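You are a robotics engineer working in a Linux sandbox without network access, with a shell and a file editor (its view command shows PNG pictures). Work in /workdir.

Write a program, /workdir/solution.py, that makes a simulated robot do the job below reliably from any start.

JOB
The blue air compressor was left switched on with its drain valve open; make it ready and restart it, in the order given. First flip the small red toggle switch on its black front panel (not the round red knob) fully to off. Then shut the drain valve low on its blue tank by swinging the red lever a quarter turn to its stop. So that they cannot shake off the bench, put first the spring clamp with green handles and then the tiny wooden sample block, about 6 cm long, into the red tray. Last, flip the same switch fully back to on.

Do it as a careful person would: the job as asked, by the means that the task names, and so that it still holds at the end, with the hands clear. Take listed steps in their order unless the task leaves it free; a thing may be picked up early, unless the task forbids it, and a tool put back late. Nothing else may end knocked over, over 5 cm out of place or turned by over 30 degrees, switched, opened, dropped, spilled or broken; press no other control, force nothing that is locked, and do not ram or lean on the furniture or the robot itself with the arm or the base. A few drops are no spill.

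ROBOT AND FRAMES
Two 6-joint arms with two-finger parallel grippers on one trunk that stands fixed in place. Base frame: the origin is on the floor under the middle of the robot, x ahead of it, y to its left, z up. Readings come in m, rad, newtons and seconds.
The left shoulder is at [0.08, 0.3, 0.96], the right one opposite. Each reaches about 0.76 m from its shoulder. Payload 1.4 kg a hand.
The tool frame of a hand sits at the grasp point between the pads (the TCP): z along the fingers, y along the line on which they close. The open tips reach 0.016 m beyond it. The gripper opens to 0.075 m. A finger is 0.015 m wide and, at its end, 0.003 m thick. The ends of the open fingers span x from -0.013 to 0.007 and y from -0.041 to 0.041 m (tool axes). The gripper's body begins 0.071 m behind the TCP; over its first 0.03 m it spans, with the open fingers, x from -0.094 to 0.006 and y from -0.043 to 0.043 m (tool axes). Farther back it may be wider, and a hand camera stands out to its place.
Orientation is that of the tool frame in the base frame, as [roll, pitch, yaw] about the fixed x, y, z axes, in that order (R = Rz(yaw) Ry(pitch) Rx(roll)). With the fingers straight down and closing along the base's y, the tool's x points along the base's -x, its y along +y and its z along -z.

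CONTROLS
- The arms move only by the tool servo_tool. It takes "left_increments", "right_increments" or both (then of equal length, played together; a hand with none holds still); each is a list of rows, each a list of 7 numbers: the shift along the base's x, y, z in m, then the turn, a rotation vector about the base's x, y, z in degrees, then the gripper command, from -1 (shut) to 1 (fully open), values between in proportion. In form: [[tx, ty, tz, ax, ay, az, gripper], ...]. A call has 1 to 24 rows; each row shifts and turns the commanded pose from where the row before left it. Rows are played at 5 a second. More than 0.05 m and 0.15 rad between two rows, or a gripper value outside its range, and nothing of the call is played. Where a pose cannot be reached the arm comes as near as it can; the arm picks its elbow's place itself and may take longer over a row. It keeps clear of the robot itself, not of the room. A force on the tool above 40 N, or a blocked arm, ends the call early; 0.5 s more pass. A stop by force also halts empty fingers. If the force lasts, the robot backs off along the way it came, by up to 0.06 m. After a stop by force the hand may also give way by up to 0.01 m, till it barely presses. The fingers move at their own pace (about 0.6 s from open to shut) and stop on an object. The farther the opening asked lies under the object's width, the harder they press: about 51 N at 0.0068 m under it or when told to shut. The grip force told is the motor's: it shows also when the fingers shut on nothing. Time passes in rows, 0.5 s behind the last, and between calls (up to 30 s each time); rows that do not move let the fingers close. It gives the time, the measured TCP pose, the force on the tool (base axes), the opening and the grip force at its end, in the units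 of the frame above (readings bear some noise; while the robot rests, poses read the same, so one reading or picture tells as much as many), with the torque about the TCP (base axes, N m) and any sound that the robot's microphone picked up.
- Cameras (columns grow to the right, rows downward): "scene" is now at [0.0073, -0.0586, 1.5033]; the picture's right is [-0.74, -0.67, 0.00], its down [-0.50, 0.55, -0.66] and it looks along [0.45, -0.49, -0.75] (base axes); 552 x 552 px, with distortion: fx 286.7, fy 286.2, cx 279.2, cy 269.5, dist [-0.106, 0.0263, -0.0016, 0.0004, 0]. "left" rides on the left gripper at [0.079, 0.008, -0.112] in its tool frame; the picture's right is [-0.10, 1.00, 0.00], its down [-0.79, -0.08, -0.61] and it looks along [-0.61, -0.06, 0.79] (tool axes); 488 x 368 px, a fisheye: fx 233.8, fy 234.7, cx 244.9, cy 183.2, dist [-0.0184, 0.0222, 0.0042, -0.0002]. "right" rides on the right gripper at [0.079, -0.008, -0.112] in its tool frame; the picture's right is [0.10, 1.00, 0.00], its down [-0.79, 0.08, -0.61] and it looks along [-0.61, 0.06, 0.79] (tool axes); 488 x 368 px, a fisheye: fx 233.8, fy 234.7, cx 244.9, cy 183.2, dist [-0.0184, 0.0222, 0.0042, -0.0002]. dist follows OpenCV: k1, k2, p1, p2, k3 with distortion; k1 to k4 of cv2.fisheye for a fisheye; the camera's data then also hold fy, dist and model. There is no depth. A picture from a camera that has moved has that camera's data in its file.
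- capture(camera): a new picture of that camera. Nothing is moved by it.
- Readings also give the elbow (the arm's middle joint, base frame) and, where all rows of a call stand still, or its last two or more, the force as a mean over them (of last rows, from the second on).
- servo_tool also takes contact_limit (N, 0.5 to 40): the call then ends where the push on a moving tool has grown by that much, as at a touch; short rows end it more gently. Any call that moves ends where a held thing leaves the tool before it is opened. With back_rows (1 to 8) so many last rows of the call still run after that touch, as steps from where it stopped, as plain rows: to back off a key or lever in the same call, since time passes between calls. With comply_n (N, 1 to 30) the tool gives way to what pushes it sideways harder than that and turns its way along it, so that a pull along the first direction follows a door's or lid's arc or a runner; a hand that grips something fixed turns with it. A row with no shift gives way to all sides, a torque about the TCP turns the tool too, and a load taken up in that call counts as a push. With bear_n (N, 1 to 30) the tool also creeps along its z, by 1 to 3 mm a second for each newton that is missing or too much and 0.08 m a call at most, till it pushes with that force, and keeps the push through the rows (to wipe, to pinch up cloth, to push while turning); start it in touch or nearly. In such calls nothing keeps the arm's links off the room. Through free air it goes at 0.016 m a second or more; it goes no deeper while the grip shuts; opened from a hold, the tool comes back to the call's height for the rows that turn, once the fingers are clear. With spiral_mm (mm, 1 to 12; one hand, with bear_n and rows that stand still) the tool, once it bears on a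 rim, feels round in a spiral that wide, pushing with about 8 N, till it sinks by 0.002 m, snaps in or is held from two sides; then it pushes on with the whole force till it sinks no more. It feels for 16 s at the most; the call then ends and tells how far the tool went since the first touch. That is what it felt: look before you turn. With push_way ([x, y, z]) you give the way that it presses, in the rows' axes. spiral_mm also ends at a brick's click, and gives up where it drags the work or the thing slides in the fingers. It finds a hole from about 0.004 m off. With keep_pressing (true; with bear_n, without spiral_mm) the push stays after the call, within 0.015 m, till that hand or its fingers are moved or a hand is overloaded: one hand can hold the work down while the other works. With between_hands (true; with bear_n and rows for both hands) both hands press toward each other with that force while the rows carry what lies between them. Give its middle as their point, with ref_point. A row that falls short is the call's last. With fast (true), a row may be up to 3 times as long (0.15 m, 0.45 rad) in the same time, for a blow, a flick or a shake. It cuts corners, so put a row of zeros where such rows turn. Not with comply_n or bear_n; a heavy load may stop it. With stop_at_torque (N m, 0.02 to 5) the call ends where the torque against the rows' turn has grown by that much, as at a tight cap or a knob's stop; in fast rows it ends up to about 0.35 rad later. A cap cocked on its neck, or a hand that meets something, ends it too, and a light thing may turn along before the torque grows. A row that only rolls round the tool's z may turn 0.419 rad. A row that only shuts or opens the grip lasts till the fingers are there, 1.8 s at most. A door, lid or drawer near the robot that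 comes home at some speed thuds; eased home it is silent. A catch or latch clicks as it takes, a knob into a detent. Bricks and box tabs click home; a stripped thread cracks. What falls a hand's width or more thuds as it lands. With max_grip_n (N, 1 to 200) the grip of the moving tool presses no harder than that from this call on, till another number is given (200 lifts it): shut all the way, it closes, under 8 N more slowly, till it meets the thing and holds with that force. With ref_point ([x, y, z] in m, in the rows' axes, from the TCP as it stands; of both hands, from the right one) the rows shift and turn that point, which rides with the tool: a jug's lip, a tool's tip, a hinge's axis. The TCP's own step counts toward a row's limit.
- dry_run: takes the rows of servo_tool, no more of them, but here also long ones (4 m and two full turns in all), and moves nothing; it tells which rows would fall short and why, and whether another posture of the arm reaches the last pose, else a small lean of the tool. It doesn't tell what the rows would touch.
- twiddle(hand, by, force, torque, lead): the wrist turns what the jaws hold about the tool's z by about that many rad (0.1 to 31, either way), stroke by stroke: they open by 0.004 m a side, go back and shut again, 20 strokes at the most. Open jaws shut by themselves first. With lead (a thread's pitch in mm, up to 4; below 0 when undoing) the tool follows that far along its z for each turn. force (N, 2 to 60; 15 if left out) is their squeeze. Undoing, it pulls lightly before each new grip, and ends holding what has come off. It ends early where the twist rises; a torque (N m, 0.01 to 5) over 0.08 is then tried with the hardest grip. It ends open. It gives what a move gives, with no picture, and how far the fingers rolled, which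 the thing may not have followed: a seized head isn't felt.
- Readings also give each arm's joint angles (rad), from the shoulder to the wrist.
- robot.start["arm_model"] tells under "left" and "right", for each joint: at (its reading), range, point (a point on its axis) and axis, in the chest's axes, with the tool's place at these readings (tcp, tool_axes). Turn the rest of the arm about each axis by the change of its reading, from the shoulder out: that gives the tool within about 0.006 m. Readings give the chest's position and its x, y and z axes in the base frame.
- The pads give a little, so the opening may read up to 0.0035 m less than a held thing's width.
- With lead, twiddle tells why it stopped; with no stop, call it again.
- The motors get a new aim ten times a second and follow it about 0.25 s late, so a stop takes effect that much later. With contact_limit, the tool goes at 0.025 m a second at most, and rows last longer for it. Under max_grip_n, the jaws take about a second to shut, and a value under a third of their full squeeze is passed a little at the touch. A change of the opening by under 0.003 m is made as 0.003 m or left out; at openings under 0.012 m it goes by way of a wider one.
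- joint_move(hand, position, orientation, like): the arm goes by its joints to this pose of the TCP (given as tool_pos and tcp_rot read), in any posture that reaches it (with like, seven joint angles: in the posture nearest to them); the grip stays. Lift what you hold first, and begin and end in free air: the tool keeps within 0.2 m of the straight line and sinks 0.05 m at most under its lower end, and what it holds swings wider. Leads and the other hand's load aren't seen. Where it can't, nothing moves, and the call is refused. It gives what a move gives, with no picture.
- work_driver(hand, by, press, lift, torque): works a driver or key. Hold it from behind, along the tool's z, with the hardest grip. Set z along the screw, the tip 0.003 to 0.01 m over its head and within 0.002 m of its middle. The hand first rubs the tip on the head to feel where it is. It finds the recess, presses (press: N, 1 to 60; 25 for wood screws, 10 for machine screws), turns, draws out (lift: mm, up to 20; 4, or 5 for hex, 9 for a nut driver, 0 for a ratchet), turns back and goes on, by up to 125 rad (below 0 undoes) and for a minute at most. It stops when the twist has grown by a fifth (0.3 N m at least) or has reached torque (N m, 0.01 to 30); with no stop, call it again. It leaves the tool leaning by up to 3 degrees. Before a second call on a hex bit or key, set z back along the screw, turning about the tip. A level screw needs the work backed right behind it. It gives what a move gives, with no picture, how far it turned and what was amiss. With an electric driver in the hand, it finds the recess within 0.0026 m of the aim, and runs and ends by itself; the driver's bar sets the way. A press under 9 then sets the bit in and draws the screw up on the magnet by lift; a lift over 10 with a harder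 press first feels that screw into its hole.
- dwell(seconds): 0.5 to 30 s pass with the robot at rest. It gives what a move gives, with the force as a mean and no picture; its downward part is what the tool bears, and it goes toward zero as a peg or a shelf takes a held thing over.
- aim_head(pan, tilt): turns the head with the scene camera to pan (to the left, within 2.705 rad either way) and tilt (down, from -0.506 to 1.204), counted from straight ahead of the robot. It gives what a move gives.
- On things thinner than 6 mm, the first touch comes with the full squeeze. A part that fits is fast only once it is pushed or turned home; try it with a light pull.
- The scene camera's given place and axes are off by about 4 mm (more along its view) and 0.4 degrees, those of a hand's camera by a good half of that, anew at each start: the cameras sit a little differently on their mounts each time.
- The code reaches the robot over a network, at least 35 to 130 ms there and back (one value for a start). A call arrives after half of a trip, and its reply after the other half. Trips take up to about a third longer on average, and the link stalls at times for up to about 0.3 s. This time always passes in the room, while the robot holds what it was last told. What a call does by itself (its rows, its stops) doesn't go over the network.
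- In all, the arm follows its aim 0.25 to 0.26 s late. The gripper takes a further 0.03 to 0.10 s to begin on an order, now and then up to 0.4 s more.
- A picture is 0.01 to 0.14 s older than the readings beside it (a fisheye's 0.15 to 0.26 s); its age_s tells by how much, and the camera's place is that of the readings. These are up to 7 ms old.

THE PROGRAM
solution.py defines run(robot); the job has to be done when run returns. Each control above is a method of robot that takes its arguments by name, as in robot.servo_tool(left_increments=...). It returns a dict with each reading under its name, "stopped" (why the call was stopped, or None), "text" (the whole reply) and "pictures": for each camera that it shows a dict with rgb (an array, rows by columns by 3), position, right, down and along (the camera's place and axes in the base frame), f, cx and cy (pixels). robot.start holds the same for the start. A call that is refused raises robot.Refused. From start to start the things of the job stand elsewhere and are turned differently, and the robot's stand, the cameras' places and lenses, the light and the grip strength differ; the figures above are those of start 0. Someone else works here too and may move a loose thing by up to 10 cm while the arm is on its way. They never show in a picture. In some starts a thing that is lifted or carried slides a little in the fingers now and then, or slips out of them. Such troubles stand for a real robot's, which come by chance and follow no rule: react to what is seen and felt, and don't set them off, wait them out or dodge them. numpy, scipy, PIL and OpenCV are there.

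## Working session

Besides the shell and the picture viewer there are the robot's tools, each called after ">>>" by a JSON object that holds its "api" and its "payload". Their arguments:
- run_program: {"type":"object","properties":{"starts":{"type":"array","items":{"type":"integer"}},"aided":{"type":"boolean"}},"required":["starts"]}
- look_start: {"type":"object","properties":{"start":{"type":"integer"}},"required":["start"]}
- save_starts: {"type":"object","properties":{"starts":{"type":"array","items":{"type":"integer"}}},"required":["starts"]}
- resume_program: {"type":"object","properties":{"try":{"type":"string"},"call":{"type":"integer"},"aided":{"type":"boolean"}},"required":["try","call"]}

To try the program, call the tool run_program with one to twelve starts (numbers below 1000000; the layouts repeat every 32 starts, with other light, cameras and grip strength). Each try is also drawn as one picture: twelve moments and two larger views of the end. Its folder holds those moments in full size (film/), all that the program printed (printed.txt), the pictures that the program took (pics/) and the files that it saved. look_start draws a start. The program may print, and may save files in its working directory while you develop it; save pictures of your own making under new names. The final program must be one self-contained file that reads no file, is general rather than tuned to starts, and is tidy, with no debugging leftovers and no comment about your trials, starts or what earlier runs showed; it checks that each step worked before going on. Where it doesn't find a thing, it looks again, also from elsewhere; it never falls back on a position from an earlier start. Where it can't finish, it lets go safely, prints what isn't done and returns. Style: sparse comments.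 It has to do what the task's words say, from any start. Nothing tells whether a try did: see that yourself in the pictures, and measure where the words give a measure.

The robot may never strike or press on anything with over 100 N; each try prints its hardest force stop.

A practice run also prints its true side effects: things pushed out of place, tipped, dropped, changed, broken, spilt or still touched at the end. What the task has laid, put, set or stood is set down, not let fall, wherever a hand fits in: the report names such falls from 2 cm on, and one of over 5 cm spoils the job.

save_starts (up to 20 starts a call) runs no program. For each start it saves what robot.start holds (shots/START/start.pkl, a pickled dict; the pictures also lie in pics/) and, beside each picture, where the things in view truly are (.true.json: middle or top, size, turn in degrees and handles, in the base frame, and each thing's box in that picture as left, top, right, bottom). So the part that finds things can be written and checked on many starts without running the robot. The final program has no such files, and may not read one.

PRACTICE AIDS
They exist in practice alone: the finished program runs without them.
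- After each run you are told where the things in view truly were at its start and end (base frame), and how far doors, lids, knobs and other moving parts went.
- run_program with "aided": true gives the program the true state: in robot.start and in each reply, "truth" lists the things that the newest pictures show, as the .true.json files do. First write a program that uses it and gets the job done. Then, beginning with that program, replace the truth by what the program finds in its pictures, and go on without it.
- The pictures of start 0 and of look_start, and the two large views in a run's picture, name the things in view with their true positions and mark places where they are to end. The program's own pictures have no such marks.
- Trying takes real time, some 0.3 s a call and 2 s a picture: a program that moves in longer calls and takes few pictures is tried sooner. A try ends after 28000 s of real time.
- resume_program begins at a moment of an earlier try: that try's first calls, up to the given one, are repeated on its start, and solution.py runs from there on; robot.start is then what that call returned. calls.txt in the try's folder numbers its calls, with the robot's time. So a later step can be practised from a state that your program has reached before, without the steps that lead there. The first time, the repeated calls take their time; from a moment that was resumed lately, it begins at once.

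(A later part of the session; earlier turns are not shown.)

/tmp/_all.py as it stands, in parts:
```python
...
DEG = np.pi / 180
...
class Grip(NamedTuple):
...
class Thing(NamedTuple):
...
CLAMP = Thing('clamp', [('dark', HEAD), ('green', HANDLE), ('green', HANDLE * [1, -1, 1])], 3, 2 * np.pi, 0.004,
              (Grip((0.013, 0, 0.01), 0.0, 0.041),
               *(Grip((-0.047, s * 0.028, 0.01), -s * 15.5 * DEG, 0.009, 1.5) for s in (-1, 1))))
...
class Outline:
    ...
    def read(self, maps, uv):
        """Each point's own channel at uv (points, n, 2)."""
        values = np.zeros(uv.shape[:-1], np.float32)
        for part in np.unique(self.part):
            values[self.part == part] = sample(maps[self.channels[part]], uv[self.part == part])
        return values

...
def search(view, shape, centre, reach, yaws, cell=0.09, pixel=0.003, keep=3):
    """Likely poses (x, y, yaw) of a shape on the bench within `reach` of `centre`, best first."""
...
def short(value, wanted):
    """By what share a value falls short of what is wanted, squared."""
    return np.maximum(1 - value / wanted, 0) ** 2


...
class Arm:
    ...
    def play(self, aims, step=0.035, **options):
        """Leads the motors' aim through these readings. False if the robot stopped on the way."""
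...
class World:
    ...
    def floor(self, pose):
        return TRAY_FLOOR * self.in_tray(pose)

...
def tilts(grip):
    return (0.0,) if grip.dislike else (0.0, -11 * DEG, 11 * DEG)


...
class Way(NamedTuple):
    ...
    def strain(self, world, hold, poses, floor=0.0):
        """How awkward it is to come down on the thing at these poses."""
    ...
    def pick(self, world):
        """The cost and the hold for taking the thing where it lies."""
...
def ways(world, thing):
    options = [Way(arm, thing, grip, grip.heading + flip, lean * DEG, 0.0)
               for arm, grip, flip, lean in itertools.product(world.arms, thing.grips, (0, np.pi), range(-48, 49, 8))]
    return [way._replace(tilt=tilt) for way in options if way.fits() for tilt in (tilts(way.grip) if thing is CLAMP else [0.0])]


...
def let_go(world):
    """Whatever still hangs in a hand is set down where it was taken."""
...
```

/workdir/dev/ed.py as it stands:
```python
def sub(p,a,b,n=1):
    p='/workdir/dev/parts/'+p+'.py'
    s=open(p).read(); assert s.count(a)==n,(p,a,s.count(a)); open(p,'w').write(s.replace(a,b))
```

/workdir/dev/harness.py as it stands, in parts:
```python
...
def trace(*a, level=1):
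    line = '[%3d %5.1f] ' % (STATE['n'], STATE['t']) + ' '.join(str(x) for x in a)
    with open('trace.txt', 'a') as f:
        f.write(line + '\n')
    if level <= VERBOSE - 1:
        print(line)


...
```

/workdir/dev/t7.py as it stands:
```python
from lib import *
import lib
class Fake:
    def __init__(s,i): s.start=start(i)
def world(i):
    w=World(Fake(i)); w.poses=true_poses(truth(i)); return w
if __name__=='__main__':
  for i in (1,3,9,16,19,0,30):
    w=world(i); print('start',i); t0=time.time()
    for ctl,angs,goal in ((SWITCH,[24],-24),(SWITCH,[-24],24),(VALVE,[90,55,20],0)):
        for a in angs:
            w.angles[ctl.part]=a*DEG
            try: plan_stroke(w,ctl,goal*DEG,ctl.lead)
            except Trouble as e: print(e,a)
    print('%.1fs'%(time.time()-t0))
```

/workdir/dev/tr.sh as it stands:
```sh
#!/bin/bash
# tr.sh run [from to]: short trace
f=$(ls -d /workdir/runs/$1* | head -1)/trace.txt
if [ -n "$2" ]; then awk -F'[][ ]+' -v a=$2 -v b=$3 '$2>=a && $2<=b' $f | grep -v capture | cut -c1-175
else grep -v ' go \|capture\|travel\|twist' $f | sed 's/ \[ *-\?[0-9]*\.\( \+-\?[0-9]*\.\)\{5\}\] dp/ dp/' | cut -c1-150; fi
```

View /tmp/m1.png

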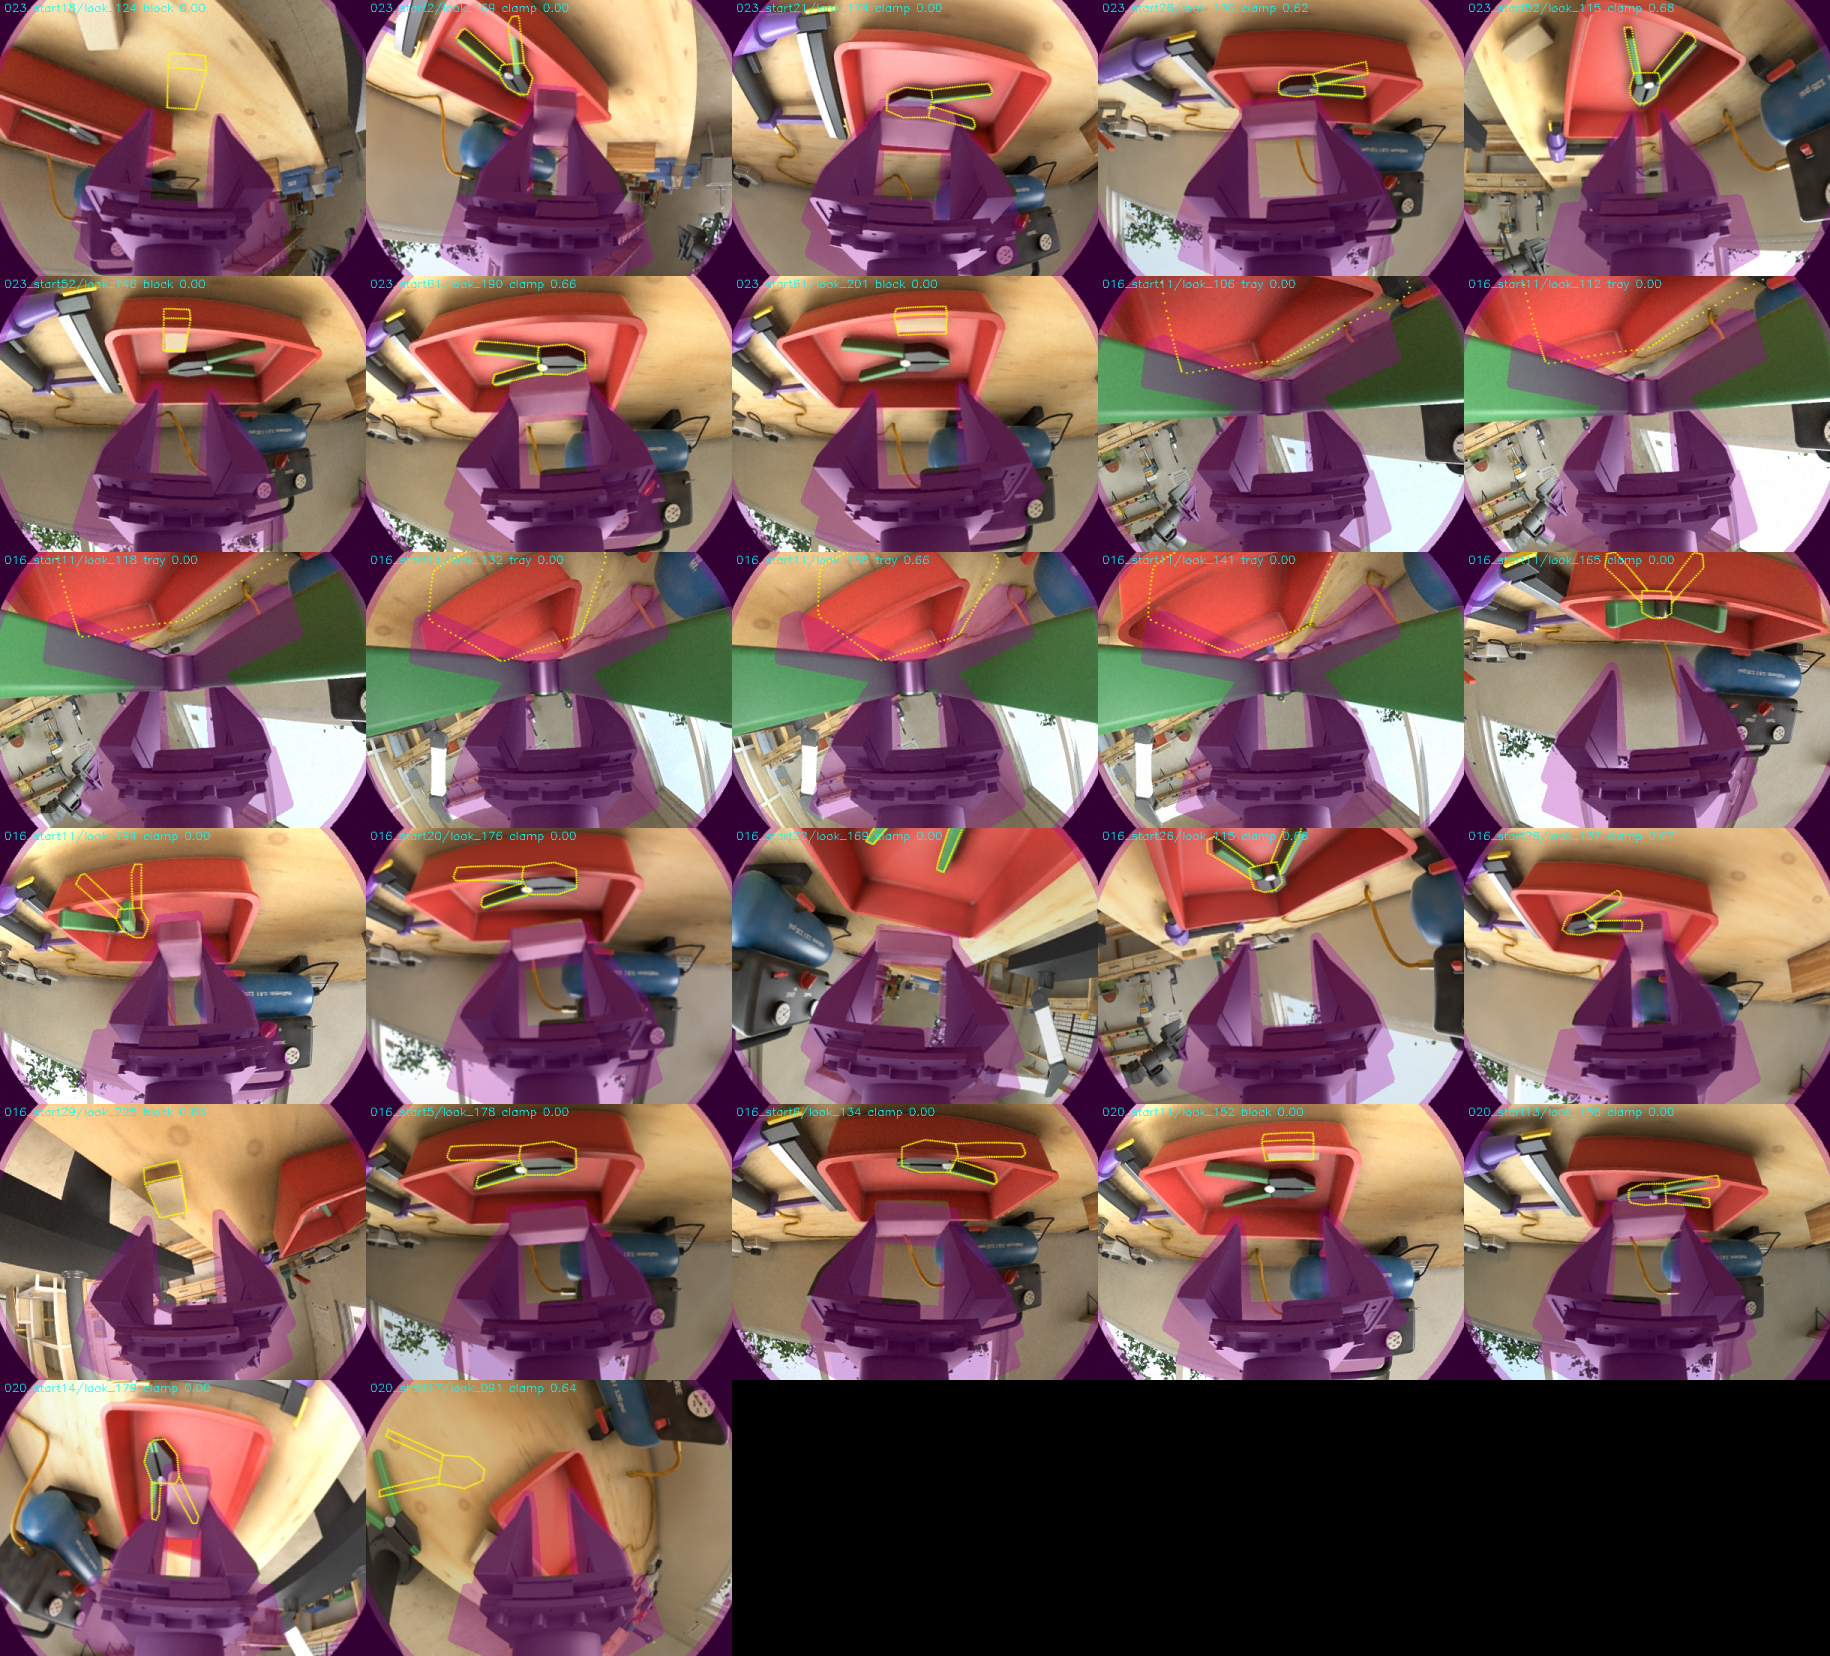

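```bash
cd /workdir; cat > dev/t56.py <<'E'
import re,glob,sys,numpy as np
np.set_printoptions(precision=0,suppress=True,linewidth=170)
for f in sorted(sum((glob.glob('/workdir/runs/'+g+'*/trace.txt') for g in sys.argv[1:]),[])):
    L=open(f).read().split('\n'); k=[i for i,l in enumerate(L) if ' carry ' in l]
    if not k: continue
    out=[]
    for side in 'lr':
        for part in (L[:[i for i,l in enumerate(L) if 'pinched' in l][0]],L[k[0]:]):
            rows=[(np.array(m[1].split(),float),np.array(m[2].split(),float)) for l in part for m in [re.search(r'go %s \d .*moved \[(.*?)\] lag \[(.*?)\]'%side,l)] if m]
            if len(rows)<12: continue
            mv,lag=map(np.array,zip(*rows))
            out.append((side,np.array([(np.median(lag[mv[:,j]>5,j])+np.median(lag[mv[:,j]<-5,j]))/2 if (mv[:,j]>5).any() and (mv[:,j]<-5).any() else np.nan for j in range(6)])))
    print(f[14:-10],*out)
E
python dev/t56.py 016 020 023; dev/tr.sh 016_start20 176 196
```

```text
016_start11 ('l', array([-0., -2., -4., -4., -2., -2.]))
016_start20 ('l', array([ 7., -2., -8.,  7., 12.,  1.]))
016_start22 ('l', array([-0., -4.,  3., -7., -2., -1.])) ('r', array([ 2.,  4., -8.,  0., -2., -0.]))
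016_start24 ('l', array([-2.,  2., -5.,  1.,  0., -2.])) ('r', array([-0.,  3., -2., -3., -1.,  0.]))
016_start26 ('l', array([ 1.,  2., -5., -1.,  2., -0.]))
016_start29 ('l', array([-1., -0., -1., -2., -0., -2.]))
016_start5 ('l', array([-0., -6.,  3., -4.,  2., -1.]))
016_start6 ('l', array([ 2., -0., -8.,  1.,  4., -1.])) ('r', array([ 1., -2., -1., -4.,  2., -0.]))
020_start11 ('l', array([  1.,   6., -12.,   2.,   2.,   0.]))
020_start13 ('r', array([ 0., -2., -2., -4.,  0.,  2.]))
020_start14 ('l', array([-2., -2.,  5., -4., -4., -6.])) ('r', array([ 2.,  1.,  0., -3., -1.,  1.]))
020_start17 ('l', array([-2., -2., -6.,  4., -1.,  0.]))
020_start19 ('l', array([ 3., -1., -3., -1.,  2.,  5.])) ('r', array([-0.,  2., -6.,  1., -3., -1.]))
020_start2 ('l', array([  4., -11.,  14.,  -5.,   2.,   1.]))
020_start26 ('l', array([ 1.,  3.,  0., -4., -2., -0.]))
020_start4 ('l', array([-3.,  0., -4.,  4., -0., -2.])) ('r', array([ 2., -4.,  4., -4., -0.,  2.]))
023_start18 ('r', array([ 2., -1., -6., -0.,  0.,  2.]))
023_start2 ('l', array([-2., -1., -8.,  0.,  0., -1.])) ('r', array([ -0.,  -4.,   2., -10.,  -0.,  -1.]))
023_start21 ('l', array([-1.,  0., -6.,  2., -3.,  0.])) ('r', array([-2., -1.,  1., -6., -2., -2.]))
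023_start26 ('l', array([-0., -2., -2.,  0., -3., -0.]))
023_start37 ('l', array([-9., -8.,  7., -6.,  2., 92.]))
023_start38 ('l', array([ 2., -2., -2., -6.,  5.,  2.])) ('r', array([ 0., 12., -4.,  0.,  2.,  2.]))
023_start52 ('l', array([ 1.,  8., -6.,  5.,  0., nan])) ('l', array([ 0.,  0., -3., -5., -0., -4.])) ('r', array([ 1., -4.,  2., -1.,  0.,  2.]))
023_start61 ('l', array([ 2., -1.,  1., -4.,  1.,  2.]))
[176 270.9] look clamp NOT SEEN 0.16
[176 270.9] berth [0.037 0.053 0.   ] 2.64
[176 270.9]  travel left 3 cost 0.12 margin 0.015
[177 273.9]   go l 0 [-0.6 -1.9 -0.3] 0.3 deg moved [ 102.  490. -764.  314.   44.   79.] lag [  6.  16. -16.  13.   7.   8.]
[178 275.6]   go l 0 [-3.5  1.2 -1.6] 0.7 deg moved [ 2. 86. 24.  0.  1.  9.] lag [  7.  31. -47.  19.   7.   6.]
[179 276.6]   go l 0 [ 1.3 -1.2 -0.9] 0.2 deg moved [  0.  22. -39.   3.   0.  -4.] lag [  8.  24. -39.  21.   7.   2.]
[180 277.9]   go l 0 [ 2.8 -0.7 13.7] 1.6 deg moved [ 2. 31. -6.  4.  0. -1.] lag [ 7. 41. -7. 19.  6.  4.]
[180 277.9] down 0.0591 [ 3. -1.  8.] [ 7.5 -4.9  6.9]
[182 281.8]   go l 0 [-2.6  3.4 -3. ] 2.3 deg moved [   3. -263.  251. -172.    1.    3.] lag [   5.  105. -251.  185.    6.    1.]
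[182 281.8]  travel left 2 cost 0.03 margin 0.019
[183 283.1]   go l 0 [-11.6   5.5  -0.3] 2.3 deg moved [ -34. -144.  129.   53.  -18.  -20.] lag [   5.   69. -158.  146.    5.   -7.]
[185 284.3] look block left 1.06 marks 6 [ 5. -9. 25. 27. -1. -8.] dp [-8.  7. -8.] change [ 0.  1. -1.] off -4 0 0
[185 284.3] stroke switch left from -24: cost 1.02 ypr [ -0.  -2. -90.] sw 0 lead 22 turn 17 open 0.037 gaps [  2.  62. 113.]
[185 284.3]  travel left 3 cost 0.12 margin 0.021
[186 290.1]   go l 0 [19.  -7.8 11.5] 2.6 deg moved [  190.    24.   689. -1658.   -84. -1138.] lag [ 24.   3. -17.  29.  65.  -5.]
[188 291.1] panel left [-3. -5. 23. 21.  1.  1.] dp [ -3.  -1. -13.] angles [-20.   -0.6] true -24.0 -0.0 [1.  1.  1.  1.  0.  0.8 0.7] [1. 1.]
[189 292.6]   go l 0 [  3.7   3.  -27.1] 3.7 deg moved [ 57.  53. -12.  40.  83. -15.] lag [ 22.   2. -18.  48.  80.   3.]
[190 293.6]   go l 1 [  1.5  -7.7 -21.3] 2.8 deg moved [-11.  -1.  -6. -10.  20.   5.] lag [ 12. -26. -13.  25.  73.   6.]
[191 294.6]   go l 2 [1.4 5.  3.5] 3.1 deg moved [  1. -28.   1. -33. -67.   5.] lag [ 21. -28.  -9.  36.  64.   5.]
[192 295.6]   go l 3 [-0.7  0.3 -0.3] 0.9 deg moved [ 5. -9.  6. 29. 50.  1.] lag [ 23. -19. -11.  46.  74.   2.]
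[194 296.7] panel left [-3. -2. 22. 21. -3. -4.] dp [ -3.  -1. -14.] angles [-22.3  -0.2] true -24.0 -0.0 [0.9 1.  1.  1.  0.  0.7 0.7] [1. 1.]
[195 298.0]   go l 0 [  1.2   2.1 -11.8] 1.2 deg moved [  8.  21.   3. -16.  20.   0.] lag [ 18.   4. -21.  46.  71.   3.]
[196 299.1]   go l 1 [ 2.3  1.4 -6.5] 1.7 deg moved [-10.  -2. -12.   6. -36.  -1.] lag [ 13. -14. -16.  39.  67.   5.]
```

```bash
cd /workdir/dev; cat > e1.py <<'E'
from ed import sub
sub('50_arm', '''        """Leads the motors' aim through these readings. False if the robot stopped on the way."""''',
 '''        """Leads the motors' aim through these readings. False if the robot stopped on the way or cut the aim short."""''')
sub('50_arm', '''            if reply['stopped']:
                self.aim, self.adrift = self.read.copy(), True
                trace('STOPPED', reply['stopped'])  # dev''', '''            if reply['stopped'] or 'out of reach' in reply['text']:
                self.aim, self.adrift = self.read.copy(), True
                trace('STOPPED', reply['stopped'])  # dev''')
sub('50_arm', '''                self.play([self.read])
                return False
''', '''                self.play([self.read])
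                self.adrift = True
                return False
''')
sub('20_shapes', '''    dislike: float = 0.0

''', '''    dislike: float = 0.0
    tilts: tuple = (0.0, -11 * DEG, 11 * DEG)

''')
sub('20_shapes', "-s * 15.5 * DEG, 0.009, 1.5) for", "-s * 15.5 * DEG, 0.009, 1.5, (0.0,)) for")
sub('20_shapes', '''    middle = (0, 0, max(height - 0.023, 0.01))
    return Thing('block', [('pale', top), ('shade', np.vstack([top, top * [1, 1, 0]]))], 1, np.pi, 0.003,
                 (Grip(middle, 0.0, width), Grip(middle, np.pi / 2, length)))
''', '''    z = max(height - 0.023, 0.01)
    return Thing('block', [('pale', top), ('shade', np.vstack([top, top * [1, 1, 0]]))], 1, np.pi, 0.003,
                 (Grip((0, 0, z), 0.0, width), Grip((0, 0, z), np.pi / 2, length),
                  *(Grip((s * length / 4, 0, z), 0.0, width, 1.0) for s in (-1, 1))))
''')
sub('80_carry', '''def tilts(grip):
    return (0.0,) if grip.dislike else (0.0, -11 * DEG, 11 * DEG)


''', '')
sub('80_carry', "[tilt for tilt in tilts(self.grip) if", "[tilt for tilt in self.grip.tilts if")
sub('80_carry', "(tilts(way.grip) if thing is CLAMP", "(way.grip.tilts if thing is CLAMP")
sub('80_carry', '''    def strain(self, world, hold, poses, floor=0.0):''', '''    def strain(self, world, hold, poses, floor=0.0, leeway=0.0):''')
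sub('80_carry', '''            cost[fine] = np.where((fingers > 0.001) & (rest > 0.005) & (height > 0.012), 0, np.inf)
''', '''            fingers, rest = fingers + leeway, rest + leeway
            cost[fine] = np.where((fingers > 0.001) & (rest > 0.005) & (height > 0.012), 0, np.inf)
''')
sub('80_carry', '''        """The cost and the hold for taking the thing where it lies."""
        pose, options = world.poses[self.thing.name], []
''', '''        """The cost and the hold for taking the thing where it lies; after setbacks, less clearance will do."""
        pose, leeway, options = world.poses[self.thing.name], 0.002 * min(world.setbacks, 4), []
''')
sub('80_carry', "pose[None], world.floor(pose))[0], hold))", "pose[None], world.floor(pose), leeway)[0], hold))")
sub('80_carry', "limit, near, misses = way.pick(world)[0] + 1.5, False, 0", "limit, near, misses = way.pick(world)[0] + 1.5 + world.setbacks, False, 0")
sub('80_carry', "        for way in ways(world, following):", "        for way in ways(world, following._replace(grips=following.grips[:2])):")
sub('80_carry', '''                relays += relay is not None
        except Trouble as trouble:
            print('Trying again:', trouble)
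        let_go(world)
''', '''                relays, world.setbacks = relays + (relay is not None), 0
                continue
        except Trouble as trouble:
            print('Trying again:', trouble)
        world.setbacks += 1
        let_go(world)
''')
sub('60_world', '''        self.handled, self.laid, self.edge, self.timber_score = set(), set(), -1.0, 0.66
''', '''        self.handled, self.laid, self.setbacks = set(), set(), 0
        self.edge, self.timber_score = -1.0, 0.66
''')
E
python e1.py; cat t10.py; cat t36.py; for s in 2 26 52 61 18 21; do echo == $s; ./tr.sh 023_start$s | grep 'carry\|BLOCKED\|STOPPED\|NOT\|lifted\|down\|lookout'; done
```

```text
from lib import *
from t7 import world
import lib
def setup(i):
    w=world(i); w.edge=-0.435; w.centre=placed(np.array([-0.26,-0.03,0]),w.poses['compressor'])[:2]
    for a in w.arms: a.read=w.rest(a)
    w.poses.setdefault('timber',np.r_[placed(np.array([-0.213,0.23,0]),w.poses['compressor'])[:2],w.poses['compressor'][2]-0.175])
    w.poses.setdefault('block',np.r_[placed(np.array([-0.33,-0.2,0]),w.poses['compressor'])[:2],0.3])
    w.forms={'clamp':CLAMP,'block':FORMS['block'][0],'tray':TRAY,'timber':TIMBER}
    return w
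if __name__=='__main__':
  import lib; lib.VERB=len(sys.argv)>2; ims=[]
  for i in eval(sys.argv[1]):
    w=setup(i); t0=time.time(); out=''
    im=np.full((250,250,3),255,np.uint8); c=w.centre
    def px(P): return (np.stack([125-(P[:,1]-c[1]+0.05)*400,125-(P[:,0]-c[0])*400],-1)).astype(np.int32)
    def dr(sh,pose,col):
        for _,C in at_pose(sh,pose): cv2.polylines(im,[cv2.convexHull(px(C))],True,col)
    for n in w.forms: dr(w.forms[n].shape,w.poses[n],(0,0,255) if n=='tray' else (150,150,150))
    for n in ('clamp','block'):
      for k in range(3):
        try: way,relay=plan_carry(w,n,k<1)
        except Trouble as e: out+=str(e); break
        out+=' | %s %s pick %.1f lean %.0f/%.0f w%.0f'%(n[0],way.arm.side[0],way.pick(w)[0],way.lean/DEG,way.tilt/DEG,way.grip.width*1000)
        if relay is None:
            ps,cs=way.landings(w,*tray_places(w,way.thing)); w.poses[n]=p=ps[cs.argmin()]
            g=footprints(w,way.thing,[p[:2]],15*DEG); j=np.abs(wrap(g[0][:,2]-p[2])).argmin()
            q=way.arm.solve(*way.hold().at(p))[0]; gp=np.min(way.arm.gaps(way.arm.raised(q[None],np.array([0,.025,.06,.1])),way.hold().opening,w.poses,[n]),-1)
            out+=' gap %.0f f %.0f r %.0f'%(g[1][j]*1000,gp[0]*1000,gp[1]*1000)
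        else: w.poses[n]=relay; out+=' RELAY'
        dr(way.thing.shape,w.poses[n],(0,150,0) if relay is None else (255,0,0))
        if relay is None: break
    out+=' look %.2f'%min(a.lookout(w.poses['tray'][:2],w.poses)[0] for a in w.arms)
    print(i,out,'%.1fs'%(time.time()-t0)); cv2.putText(im,str(i),(3,14),0,0.5,(0,0,0)); ims.append(im)
  tile(ims,8,'/tmp/m%d.png'%i)
# when did things move in a run
import pickle,sys,glob,numpy as np
for d in sorted(glob.glob('/workdir/runs/%s*'%sys.argv[1])):
    log=pickle.load(open(d+'/log.pkl','rb')); last={}; out=[]
    for n,(name,kw,r) in enumerate(log):
        for t in r.get('truth') or []:
            k=t['name']
            if k in ('reject tray','newel block','brad nailer','tank drain valve'):
                c=np.array(t.get('pivot') if k=='tank drain valve' else t['centre'])
                if k in last and np.abs(c-last[k][1]).max()>0.0015: out.append('%s %d..%d %s'%(k,last[k][0],n+1,np.round((c-last[k][1])*1000)))
                last[k]=(n+1,c)
            if k=='compressor switch':
                if last.get(k)!=t['now']: out.append('sw@%d %s'%(n+1,t['now']))
                last[k]=t['now']
    print(d[14:],'; '.join(out))
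== 2
[ 91 125.3] carry clamp left cost 4.71 pick 0.20 lay inf (best 0.70) lean 0 tilt 0 width 0.041  RELAY
[108 164.9] lifted clamp 0.0419
[114 179.0] down 0.0414 [-1. -0. -0.] [ 2.  -1.2  4.2]
[119 184.6] carry clamp right cost 2.70 pick 1.88 lay 0.82 (best 0.70) lean -24 tilt 0 width 0.009  
[132 214.1] lifted clamp 0.0099
[142 233.9] down 0.0099 [ 1. -1.  2.] [-3.3 -1.   3.3]
[151 253.6] carry block right cost 0.90 pick 0.38 lay 0.52 (best 0.52) lean -24 tilt 0 width 0.029  
[164 300.9] lifted block 0.0292
[169 306.6] look clamp NOT SEEN 0.58
[175 315.5] down 0.0292 [ 1. -1.  8.] [0.3 0.1 5.9]
== 26
[ 85 121.4] carry clamp left cost 4.75 pick 2.20 lay 2.55 (best 1.22) lean -32 tilt 0 width 0.009  
[ 98 152.0] lifted clamp 0.0099
[105 168.7] down 0.0099 [ 0. -0. -5.] [-11.8   6.3  -3. ]
[114 188.6] carry block left cost 1.68 pick 1.13 lay 0.55 (best 0.05) lean -32 tilt 0 width 0.059  
[125 234.6] lifted block 0.0592
[130 240.3] look clamp NOT SEEN 0.58
[136 249.1] down 0.0592 [ 0. -0. -2.] [ 1.8 -2.8  1.6]
== 52
[ 89 130.7] carry clamp left cost 3.68 pick 1.88 lay 1.80 (best 1.34) lean -24 tilt 0 width 0.009  
[100 164.1] lifted clamp 0.0101
[110 182.8] down 0.0101 [ 1. -1.  1.] [ 2.1 -0.7  1.2]
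[120 204.6] carry block right cost 1.53 pick 0.86 lay 0.67 (best 0.03) lean -24 tilt 0 width 0.029  
[132 251.5] lifted block 0.0291
[141 263.4] down 0.0291 [ 0.  0. -1.] [-6.  -4.5 -0.4]
== 61
[110 147.1] carry clamp left cost 4.72 pick 0.78 lay inf (best 0.84) lean 0 tilt 0 width 0.041  RELAY
[121 177.8] lifted clamp 0.0424
[127 191.7] down 0.0416 [ 2. -1.  6.] [-6.1  1.4  2.1]
[132 197.1] carry clamp left cost 2.12 pick 1.19 lay 0.93 (best 0.82) lean -32 tilt 11 width 0.041  
[147 232.4] lifted clamp 0.0408
[160 258.5] down 0.0408 [ 0. -2.  0.] [-13.2   5.3  -1.5]
[170 273.1] carry block left cost 0.81 pick 0.71 lay 0.10 (best 0.10) lean -16 tilt 0 width 0.059  
[185 322.1] lifted block 0.0592
[196 335.2] down 0.0592 [ 0.  1. -1.] [-8.5  4.5 -1.9]
[201 341.0] look block NOT SEEN 0.49
[201 341.0] lookout left 0.89 [-0.2   0.82  0.37  1.64  0.43 -1.01]
== 18
[ 83 121.4] carry clamp right cost 2.77 pick 1.88 lay 0.89 (best 0.78) lean -24 tilt 0 width 0.009  
[ 97 159.8] lifted clamp 0.0101
[106 181.9] down 0.0101 [ 0.  0. -4.] [-1.3 -0.2 -0.4]
[115 199.8] carry block right cost 0.39 pick 0.38 lay 0.01 (best 0.00) lean -24 tilt 0 width 0.029  
[124 242.1] look block NOT SEEN 0.33
[142 265.2] lifted block 0.0293
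[151 278.0] down 0.0293 [2. 1. 3.] [-5.  -3.1  1.1]
== 21
[ 93 152.3] carry clamp left cost 3.27 pick 0.22 lay inf (best 0.43) lean -8 tilt 0 width 0.041  RELAY
[ 99 176.1] carry clamp left cost 4.07 pick 1.02 lay inf (best 0.43) lean 0 tilt 0 width 0.041  RELAY
[111 200.7] lifted clamp 0.0427
[118 213.6] down 0.0426 [ 2. -1.  8.] [-4.3  2.8  3.8]
[123 218.7] carry clamp right cost 1.31 pick 0.38 lay 0.93 (best 0.43) lean -24 tilt 0 width 0.041  
[138 253.1] lifted clamp 0.0417
[146 272.8] down 0.0417 [-0.  0. -4.] [-9.  -1.2 -2.8]
[155 286.0] carry block right cost 0.96 pick 0.91 lay 0.05 (best 0.01) lean 0 tilt 0 width 0.059  
[169 337.7] lifted block 0.0592
[174 344.7] look clamp NOT SEEN 0.57
[179 352.1] down 0.0592 [-0.  0. -3.] [-5.5 -1.9 -0.5]
```

```bash
cd /workdir/dev; python t36.py 023; ./tr.sh 023_start21 93 124 | cut -c1-170
```

```text
023_start18 sw@1 24.0; sw@3 23.9; sw@21 2.9; sw@22 -2.2; sw@23 -8.4; sw@24 -14.2; sw@26 -24.0; sw@168 -2.6; sw@169 3.0; sw@170 8.4; sw@171 14.1; sw@173 24.0
023_start2 sw@1 24.0; sw@3 23.9; sw@24 3.7; sw@25 -1.5; sw@26 -7.7; sw@27 -14.0; sw@28 -14.1; sw@29 -24.0; sw@194 -3.3; sw@195 2.3; sw@196 7.8; sw@197 13.2; sw@198 13.1; sw@199 24.0; sw@200 23.0; sw@201 24.0
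023_start21 sw@1 24.0; sw@3 23.9; sw@21 2.8; sw@22 -2.8; sw@23 -8.8; sw@24 -14.5; sw@26 -24.0; sw@197 -2.9; sw@198 2.6; sw@199 8.2; sw@200 14.3; sw@202 24.0; sw@203 23.7; sw@204 24.0
023_start26 sw@1 24.0; sw@3 23.9; sw@23 3.6; sw@24 -2.0; sw@25 -8.0; sw@26 -14.1; sw@28 -24.0; sw@151 -2.7; sw@152 2.4; sw@153 8.5; sw@154 14.5; sw@156 24.0; sw@157 23.7; sw@158 24.0
023_start37 sw@1 24.0; sw@4 23.9; sw@23 3.1; sw@24 -2.5; sw@25 -8.3; sw@26 -13.8; sw@28 -24.0
023_start38 sw@1 24.0; sw@3 23.9; sw@20 2.7; sw@21 -3.0; sw@22 -8.8; sw@23 -14.4; sw@25 -24.0
023_start52 sw@1 24.0; sw@4 23.9; sw@27 3.2; sw@28 -2.5; sw@29 -8.7; sw@30 -14.1; sw@32 -24.0; sw@160 -2.5; sw@161 2.9; sw@162 8.3; sw@163 14.0; sw@165 24.0; sw@166 23.3; sw@167 24.0
023_start61 sw@1 24.0; sw@3 23.9; sw@25 2.6; sw@26 -3.5; sw@27 -8.9; sw@28 -14.6; sw@30 -24.0; sw@215 -3.4; sw@216 2.3; sw@217 8.4; sw@218 14.5; sw@219 14.6; sw@220 24.0
[ 93 152.3] spot tray [1.   0.88 0.   0.  ] off 1 2 -0
[ 93 152.3] spot block [0.97 0.97 0.96 0.  ] off 1 -0 0
[ 93 152.3] spot clamp [0.9 0.  0.  0. ] off 6 3 1
[ 93 152.3] carry clamp left cost 3.27 pick 0.22 lay inf (best 0.43) lean -8 tilt 0 width 0.041  RELAY
[ 93 152.3]  travel left 2 cost 0.10 margin 0.043
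[ 94 172.2]   go l 0 [-1.3 -1.4  0.7] 0.8 deg moved [-943. 1025. -899.  850.   38.  163.] lag [ -4.  18. -22.  17.   2.   1.]
[ 96 173.2] look clamp left 1.03 []  marks 6 [-15.  12.  -6.   8. -41.  45.] dp [ 1.  2. -4.] change [-1. -4. -1.] off 5 -2 1
[ 96 173.2]  travel left 2 cost 0.23 margin 0.004
[ 97 175.1]   go l 0 [-0.  -0.4  1. ] 0.6 deg moved [  5. 154. -37.  59.  15.  20.] lag [ 1.  4.  7. -7.  4.  2.]
[ 99 176.1] look clamp left 0.79 []  marks 6 [-22.  15. -10.   3. -41.  41.] dp [ 1. -2. -4.] change [ 31.  77. -23.] off 2 -3 0
[ 99 176.1] carry clamp left cost 4.07 pick 1.02 lay inf (best 0.43) lean 0 tilt 0 width 0.041  RELAY
[ 99 176.1]  travel left 3 cost 0.23 margin 0.006
[100 188.3]   go l 0 [ 0.8 -0.5 -0.3] 0.4 deg moved [  55.   63. -323.  155. -183.  465.] lag [ 2. 10. -8. 10. -9.  7.]
[102 189.4] look clamp left 1.02 []  marks 6 [-19.  16. -13.  18. -34.  35.] dp [-1. -2. -3.] change [-0.  0.  1.] off 2 -3 1
[102 189.4]  travel left 2 cost 1.21 margin 0.000
[103 191.3]   go l 0 [-0.8  1.2 -1.2] 0.4 deg moved [  35.  -41.  306. -154.   -4.   44.] lag [  2.  -9. -16.  13.  -4.   1.]
[105 192.4] look clamp left 1.03 []  marks 6 [-21.  17. -15.  27. -34.  29.] dp [-3. -2. -2.] change [-2. -1.  0.] off -0 -3 1
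[106 193.9]   go l 0 [ 1.5 -0.5  3.3] 0.6 deg moved [ -1.  31. -13.  -2.   6.  -6.] lag [ 1. 10. -6.  4.  3. -4.]
[107 194.9]   go l 1 [1.4 0.1 1. ] 0.3 deg moved [ 1.  4.  2. -1.  0.  2.] lag [-1.  8.  2.  3.  0.  3.]
[108 196.1]   go l 0 [0.7 0.6 1.9] 0.2 deg moved [-1. 56. -0.  4. -5.  2.] lag [-2.  8.  9. -1. -5.  2.]
[109 197.1]   go l 0 [-0.4 -1.  -1.5] 0.4 deg moved [-3.  6.  3. -1.  3. -0.] lag [ 1.  3. 13. -6.  4.  1.]
[110 198.6] gripped clamp 0.0427 [-1. -0. -3.] [0.2 0.2 1.6]
[111 200.7]   go l 0 [-1.5 -0.9 -6. ] 1.3 deg moved [  -1. -217.   -1.    9.    6.    1.] lag [ -0. -27.   7. -11.  -4.  -2.]
[111 200.7] lifted clamp 0.0427
[111 200.7]  travel left 4 cost 1.06 margin 0.000
[113 207.7]   go l 0 [-0.8  0.6 -3.2] 0.2 deg moved [ -217.  -285.   493.  -100.   143. -2344.] lag [-4.  8. -9.  0.  4. -5.]
[114 208.7]   go l 1 [-1.8  0.8 -4.4] 0.6 deg moved [-1.  3. -1.  5. -1. -0.] lag [ -2.   8. -23.   6.   9.  -4.]
[115 209.7]   go l 2 [2.  0.5 1.4] 0.3 deg moved [  7.   2. -21.   7.   9.   2.] lag [ -3.   6. -16.   5.   5.  -5.]
[116 211.2]   go l 0 [-1.1  0.1  0.6] 0.4 deg moved [ -7. 141.   3.   7.  -7.  -1.] lag [-3.  5. -1. -3. -3. -5.]
[117 212.2]   go l 0 [0.8 0.4 0.8] 0.2 deg moved [ 4. -1.  2. -8.  4. -0.] lag [-3.  6.  1. -4.  2. -5.]
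[118 213.6]   go l 0 [ 2.6 -1.4 13.4] 1.9 deg moved [-1. 49. -5.  2.  2.  1.] lag [-4. 35.  9. -7. -1. -5.]
[118 213.6] down 0.0426 [ 2. -1.  8.] [-4.3  2.8  3.8]
[120 216.4]   go l 0 [-0.9  1.5  2.7] 0.6 deg moved [   3. -223.   12.   -7.    3.   -0.] lag [ -5.  -5. -12.   9.  -2.  -4.]
[120 216.4]  travel left 2 cost 0.01 margin 0.064
[121 217.6]   go l 0 [-0.1 -2.6  2.4] 0.4 deg moved [ 65. -53.  -1.   2.  -5.  66.] lag [  3. -10.  -3.   9.  -2.  11.]
[123 218.7] look clamp left 1.07 []  marks 6 [-19.  23. -12.   1. -46.  47.] dp [ 1. -0. -8.] change [11.  2. -1.] off 4 2 -0
[123 218.7] carry clamp right cost 1.31 pick 0.38 lay 0.93 (best 0.43) lean -24 tilt 0 width 0.041  
[123 218.7]  travel left 3 cost 0.12 margin 0.045
[124 232.6]   go l 0 [  1.6   0.3 -10.2] 2.3 deg moved [1021. -722.  470. -756.   12. 1617.] lag [  6.   2.  -0. -20.   3.   7.]
[124 232.6]  travel right 3 cost 0.14 margin 0.026
```

```bash
cd /workdir/dev; (timeout 570 python t10.py "range(16)" > /tmp/a.txt 2>&1 & sleep 3; timeout 570 python t10.py "range(16,32)" > /tmp/b.txt 2>&1; wait); cat /tmp/a.txt /tmp/b.txt | cut -c1-200
```

```text
0  | c r pick 0.3 lean 8/0 w41 gap 20 f 12 r 23 | b r pick 0.2 lean 8/0 w30 gap 20 f 12 r 31 look 0.68 13.4s
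1  | c l pick 1.2 lean -32/11 w41 gap 30 f 34 r 34 | b l pick 0.7 lean -16/0 w59 gap 14 f 11 r 27 look 1.07 10.5s
2  | c r pick 1.9 lean -32/-11 w41 gap 23 f 29 r 28 | b r pick 1.2 lean -8/0 w59 gap 21 f 16 r 33 look 0.89 10.3s
3  | c r pick 1.8 lean -32/11 w41 gap 22 f 11 r 23 | b r pick 0.8 lean -24/0 w59 gap 24 f 16 r 25 look 0.83 10.4s
4  | c l pick 1.9 lean -40/11 w41 gap 23 f 28 r 26 | b l pick 0.9 lean -24/0 w59 gap 21 f 7 r 22 look 0.92 10.7s
5  | c l pick 1.9 lean -24/0 w9 gap 20 f 15 r 22 | b l pick 1.5 lean -32/0 w30 gap 19 f 6 r 17 look 1.07 9.1s
6  | c l pick 1.9 lean -24/0 w9 gap 23 f 32 r 26 | b r pick 2.5 lean -8/0 w59 gap 21 f 19 r 33 look 0.83 13.3s
7  | c l pick 0.8 lean 0/-11 w41 gap 25 f 20 r 25 | b l pick 0.4 lean -24/0 w30 gap 18 f 6 r 23 look 0.82 8.0s
8  | c l pick 0.2 lean -8/0 w41 RELAY | c r pick 0.9 lean -16/-11 w41 gap 21 f 32 r 40 | b r pick 0.7 lean -8/0 w59 gap 21 f 20 r 33 look 0.83 15.7s
9  | c r pick 1.0 lean -24/-11 w41 gap 22 f 15 r 32 | b r pick 0.2 lean -8/0 w30 gap 20 f 11 r 29 look 0.82 11.5s
10  | c r pick 0.2 lean -8/0 w41 gap 23 f 21 r 36 | b r pick 1.1 lean -32/0 w30 RELAY | b r pick 0.6 lean 0/0 w59 gap 21 f 16 r 41 look 0.66 17.0s
11  | c l pick 1.9 lean -24/0 w9 gap 20 f 15 r 22 | b r pick 1.1 lean -24/0 w30 gap 19 f 13 r 22 look 1.07 10.4s
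12  | c l pick 0.9 lean -24/-11 w41 gap 20 f 10 r 29 | b l pick 0.5 lean -24/0 w30 gap 19 f 15 r 25 look 0.82 8.4s
13  | c r pick 1.5 lean -24/11 w41 gap 20 f 16 r 23 | b r pick 3.1 lean -16/0 w30 gap 19 f 14 r 27 look 0.82 12.1s
14  | c r pick 2.0 lean -24/0 w9 gap 20 f 15 r 22 | b r pick 0.2 lean -8/0 w30 gap 19 f 15 r 30 look 0.83 11.4s
15  | c r pick 1.5 lean -32/-11 w41 gap 21 f 29 r 17 | b r pick 0.7 lean -8/0 w59 gap 21 f 19 r 33 look 0.89 11.5s
16  | c r pick 0.3 lean -16/0 w41 gap 23 f 21 r 34 | b r pick 0.7 lean -16/0 w59 gap 21 f 13 r 27 look 0.76 13.1s
17  | c l pick 0.8 lean 0/11 w41 gap 20 f 13 r 41 | b l pick 0.7 lean -32/0 w30 gap 28 f 16 r 20 look 0.86 11.2s
18  | c r pick 1.9 lean -24/0 w9 gap 28 f 24 r 23 | b r pick 0.7 lean -8/0 w59 gap 21 f 15 r 33 look 0.79 14.5s
19  | c r pick 1.9 lean -24/0 w9 gap 20 f 32 r 26 | b r pick 0.2 lean 8/0 w30 gap 22 f 12 r 31 look 0.65 14.3s
20  | c l pick 1.9 lean -24/0 w9 gap 20 f 15 r 22 | b r pick 0.9 lean -24/0 w30 gap 19 f 13 r 22 look 1.07 10.6s
21  | c l pick 0.2 lean -8/0 w41 RELAY | c r pick 0.3 lean -16/0 w41 gap 23 f 21 r 34 | b r pick 0.9 lean 0/0 w59 gap 21 f 10 r 39 look 0.65 19.8s
22  | c r pick 2.3 lean -32/0 w9 gap 20 f 29 r 19 | b r pick 0.4 lean -24/0 w30 gap 18 f 13 r 22 look 0.89 11.2s
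23  | c r pick 1.5 lean -24/-11 w41 gap 22 f 15 r 32 | b r pick 0.2 lean -8/0 w30 gap 20 f 11 r 29 look 0.82 12.0s
24  | c r pick 1.0 lean -24/11 w41 gap 20 f 16 r 23 | b r pick 0.9 lean -16/0 w30 gap 21 f 13 r 27 look 0.82 11.4s
25  | c l pick 0.3 lean -16/0 w41 RELAY | c r pick 1.0 lean -24/-11 w41 gap 23 f 31 r 31 | b r pick 0.7 lean -8/0 w59 gap 21 f 13 r 33 look 0.89 16.0s
26  | c l pick 2.2 lean -32/0 w9 gap 20 f 29 r 19 | b l pick 1.1 lean -32/0 w59 gap 20 f 14 r 17 look 1.07 10.3s
27  | c l pick 0.7 lean 24/0 w41 RELAY | c r pick 0.8 lean 0/-11 w41 gap 20 f 18 r 28 | b r pick 0.4 lean -24/0 w30 gap 19 f 13 r 22 look 0.82 16.5s
28  | c l pick 0.4 lean -24/0 w41 RELAY | c r pick 0.9 lean -16/-11 w41 gap 23 f 32 r 38 | b r pick 0.7 lean -8/0 w59 gap 21 f 8 r 33 look 0.89 15.9s
29  | c l pick 0.8 lean 0/0 w41 RELAY | c l pick 1.9 lean -24/0 w9 gap 20 f 15 r 22 | b r pick 0.4 lean -24/0 w30 gap 19 f 13 r 22 look 1.07 15.3s
30  | c l pick 0.4 lean -24/0 w41 RELAY | c r pick 0.8 lean -8/-11 w41 gap 20 f 16 r 41 | b r pick 0.9 lean -16/0 w30 gap 21 f 13 r 27 look 0.83 15.6s
31  | c l pick 0.5 lean -24/0 w41 RELAY | c r pick 1.0 lean -24/-11 w41 gap 20 f 13 r 19 | b r pick 1.4 lean -32/0 w59 gap 24 f 16 r 17 look 0.83 14.8s
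```

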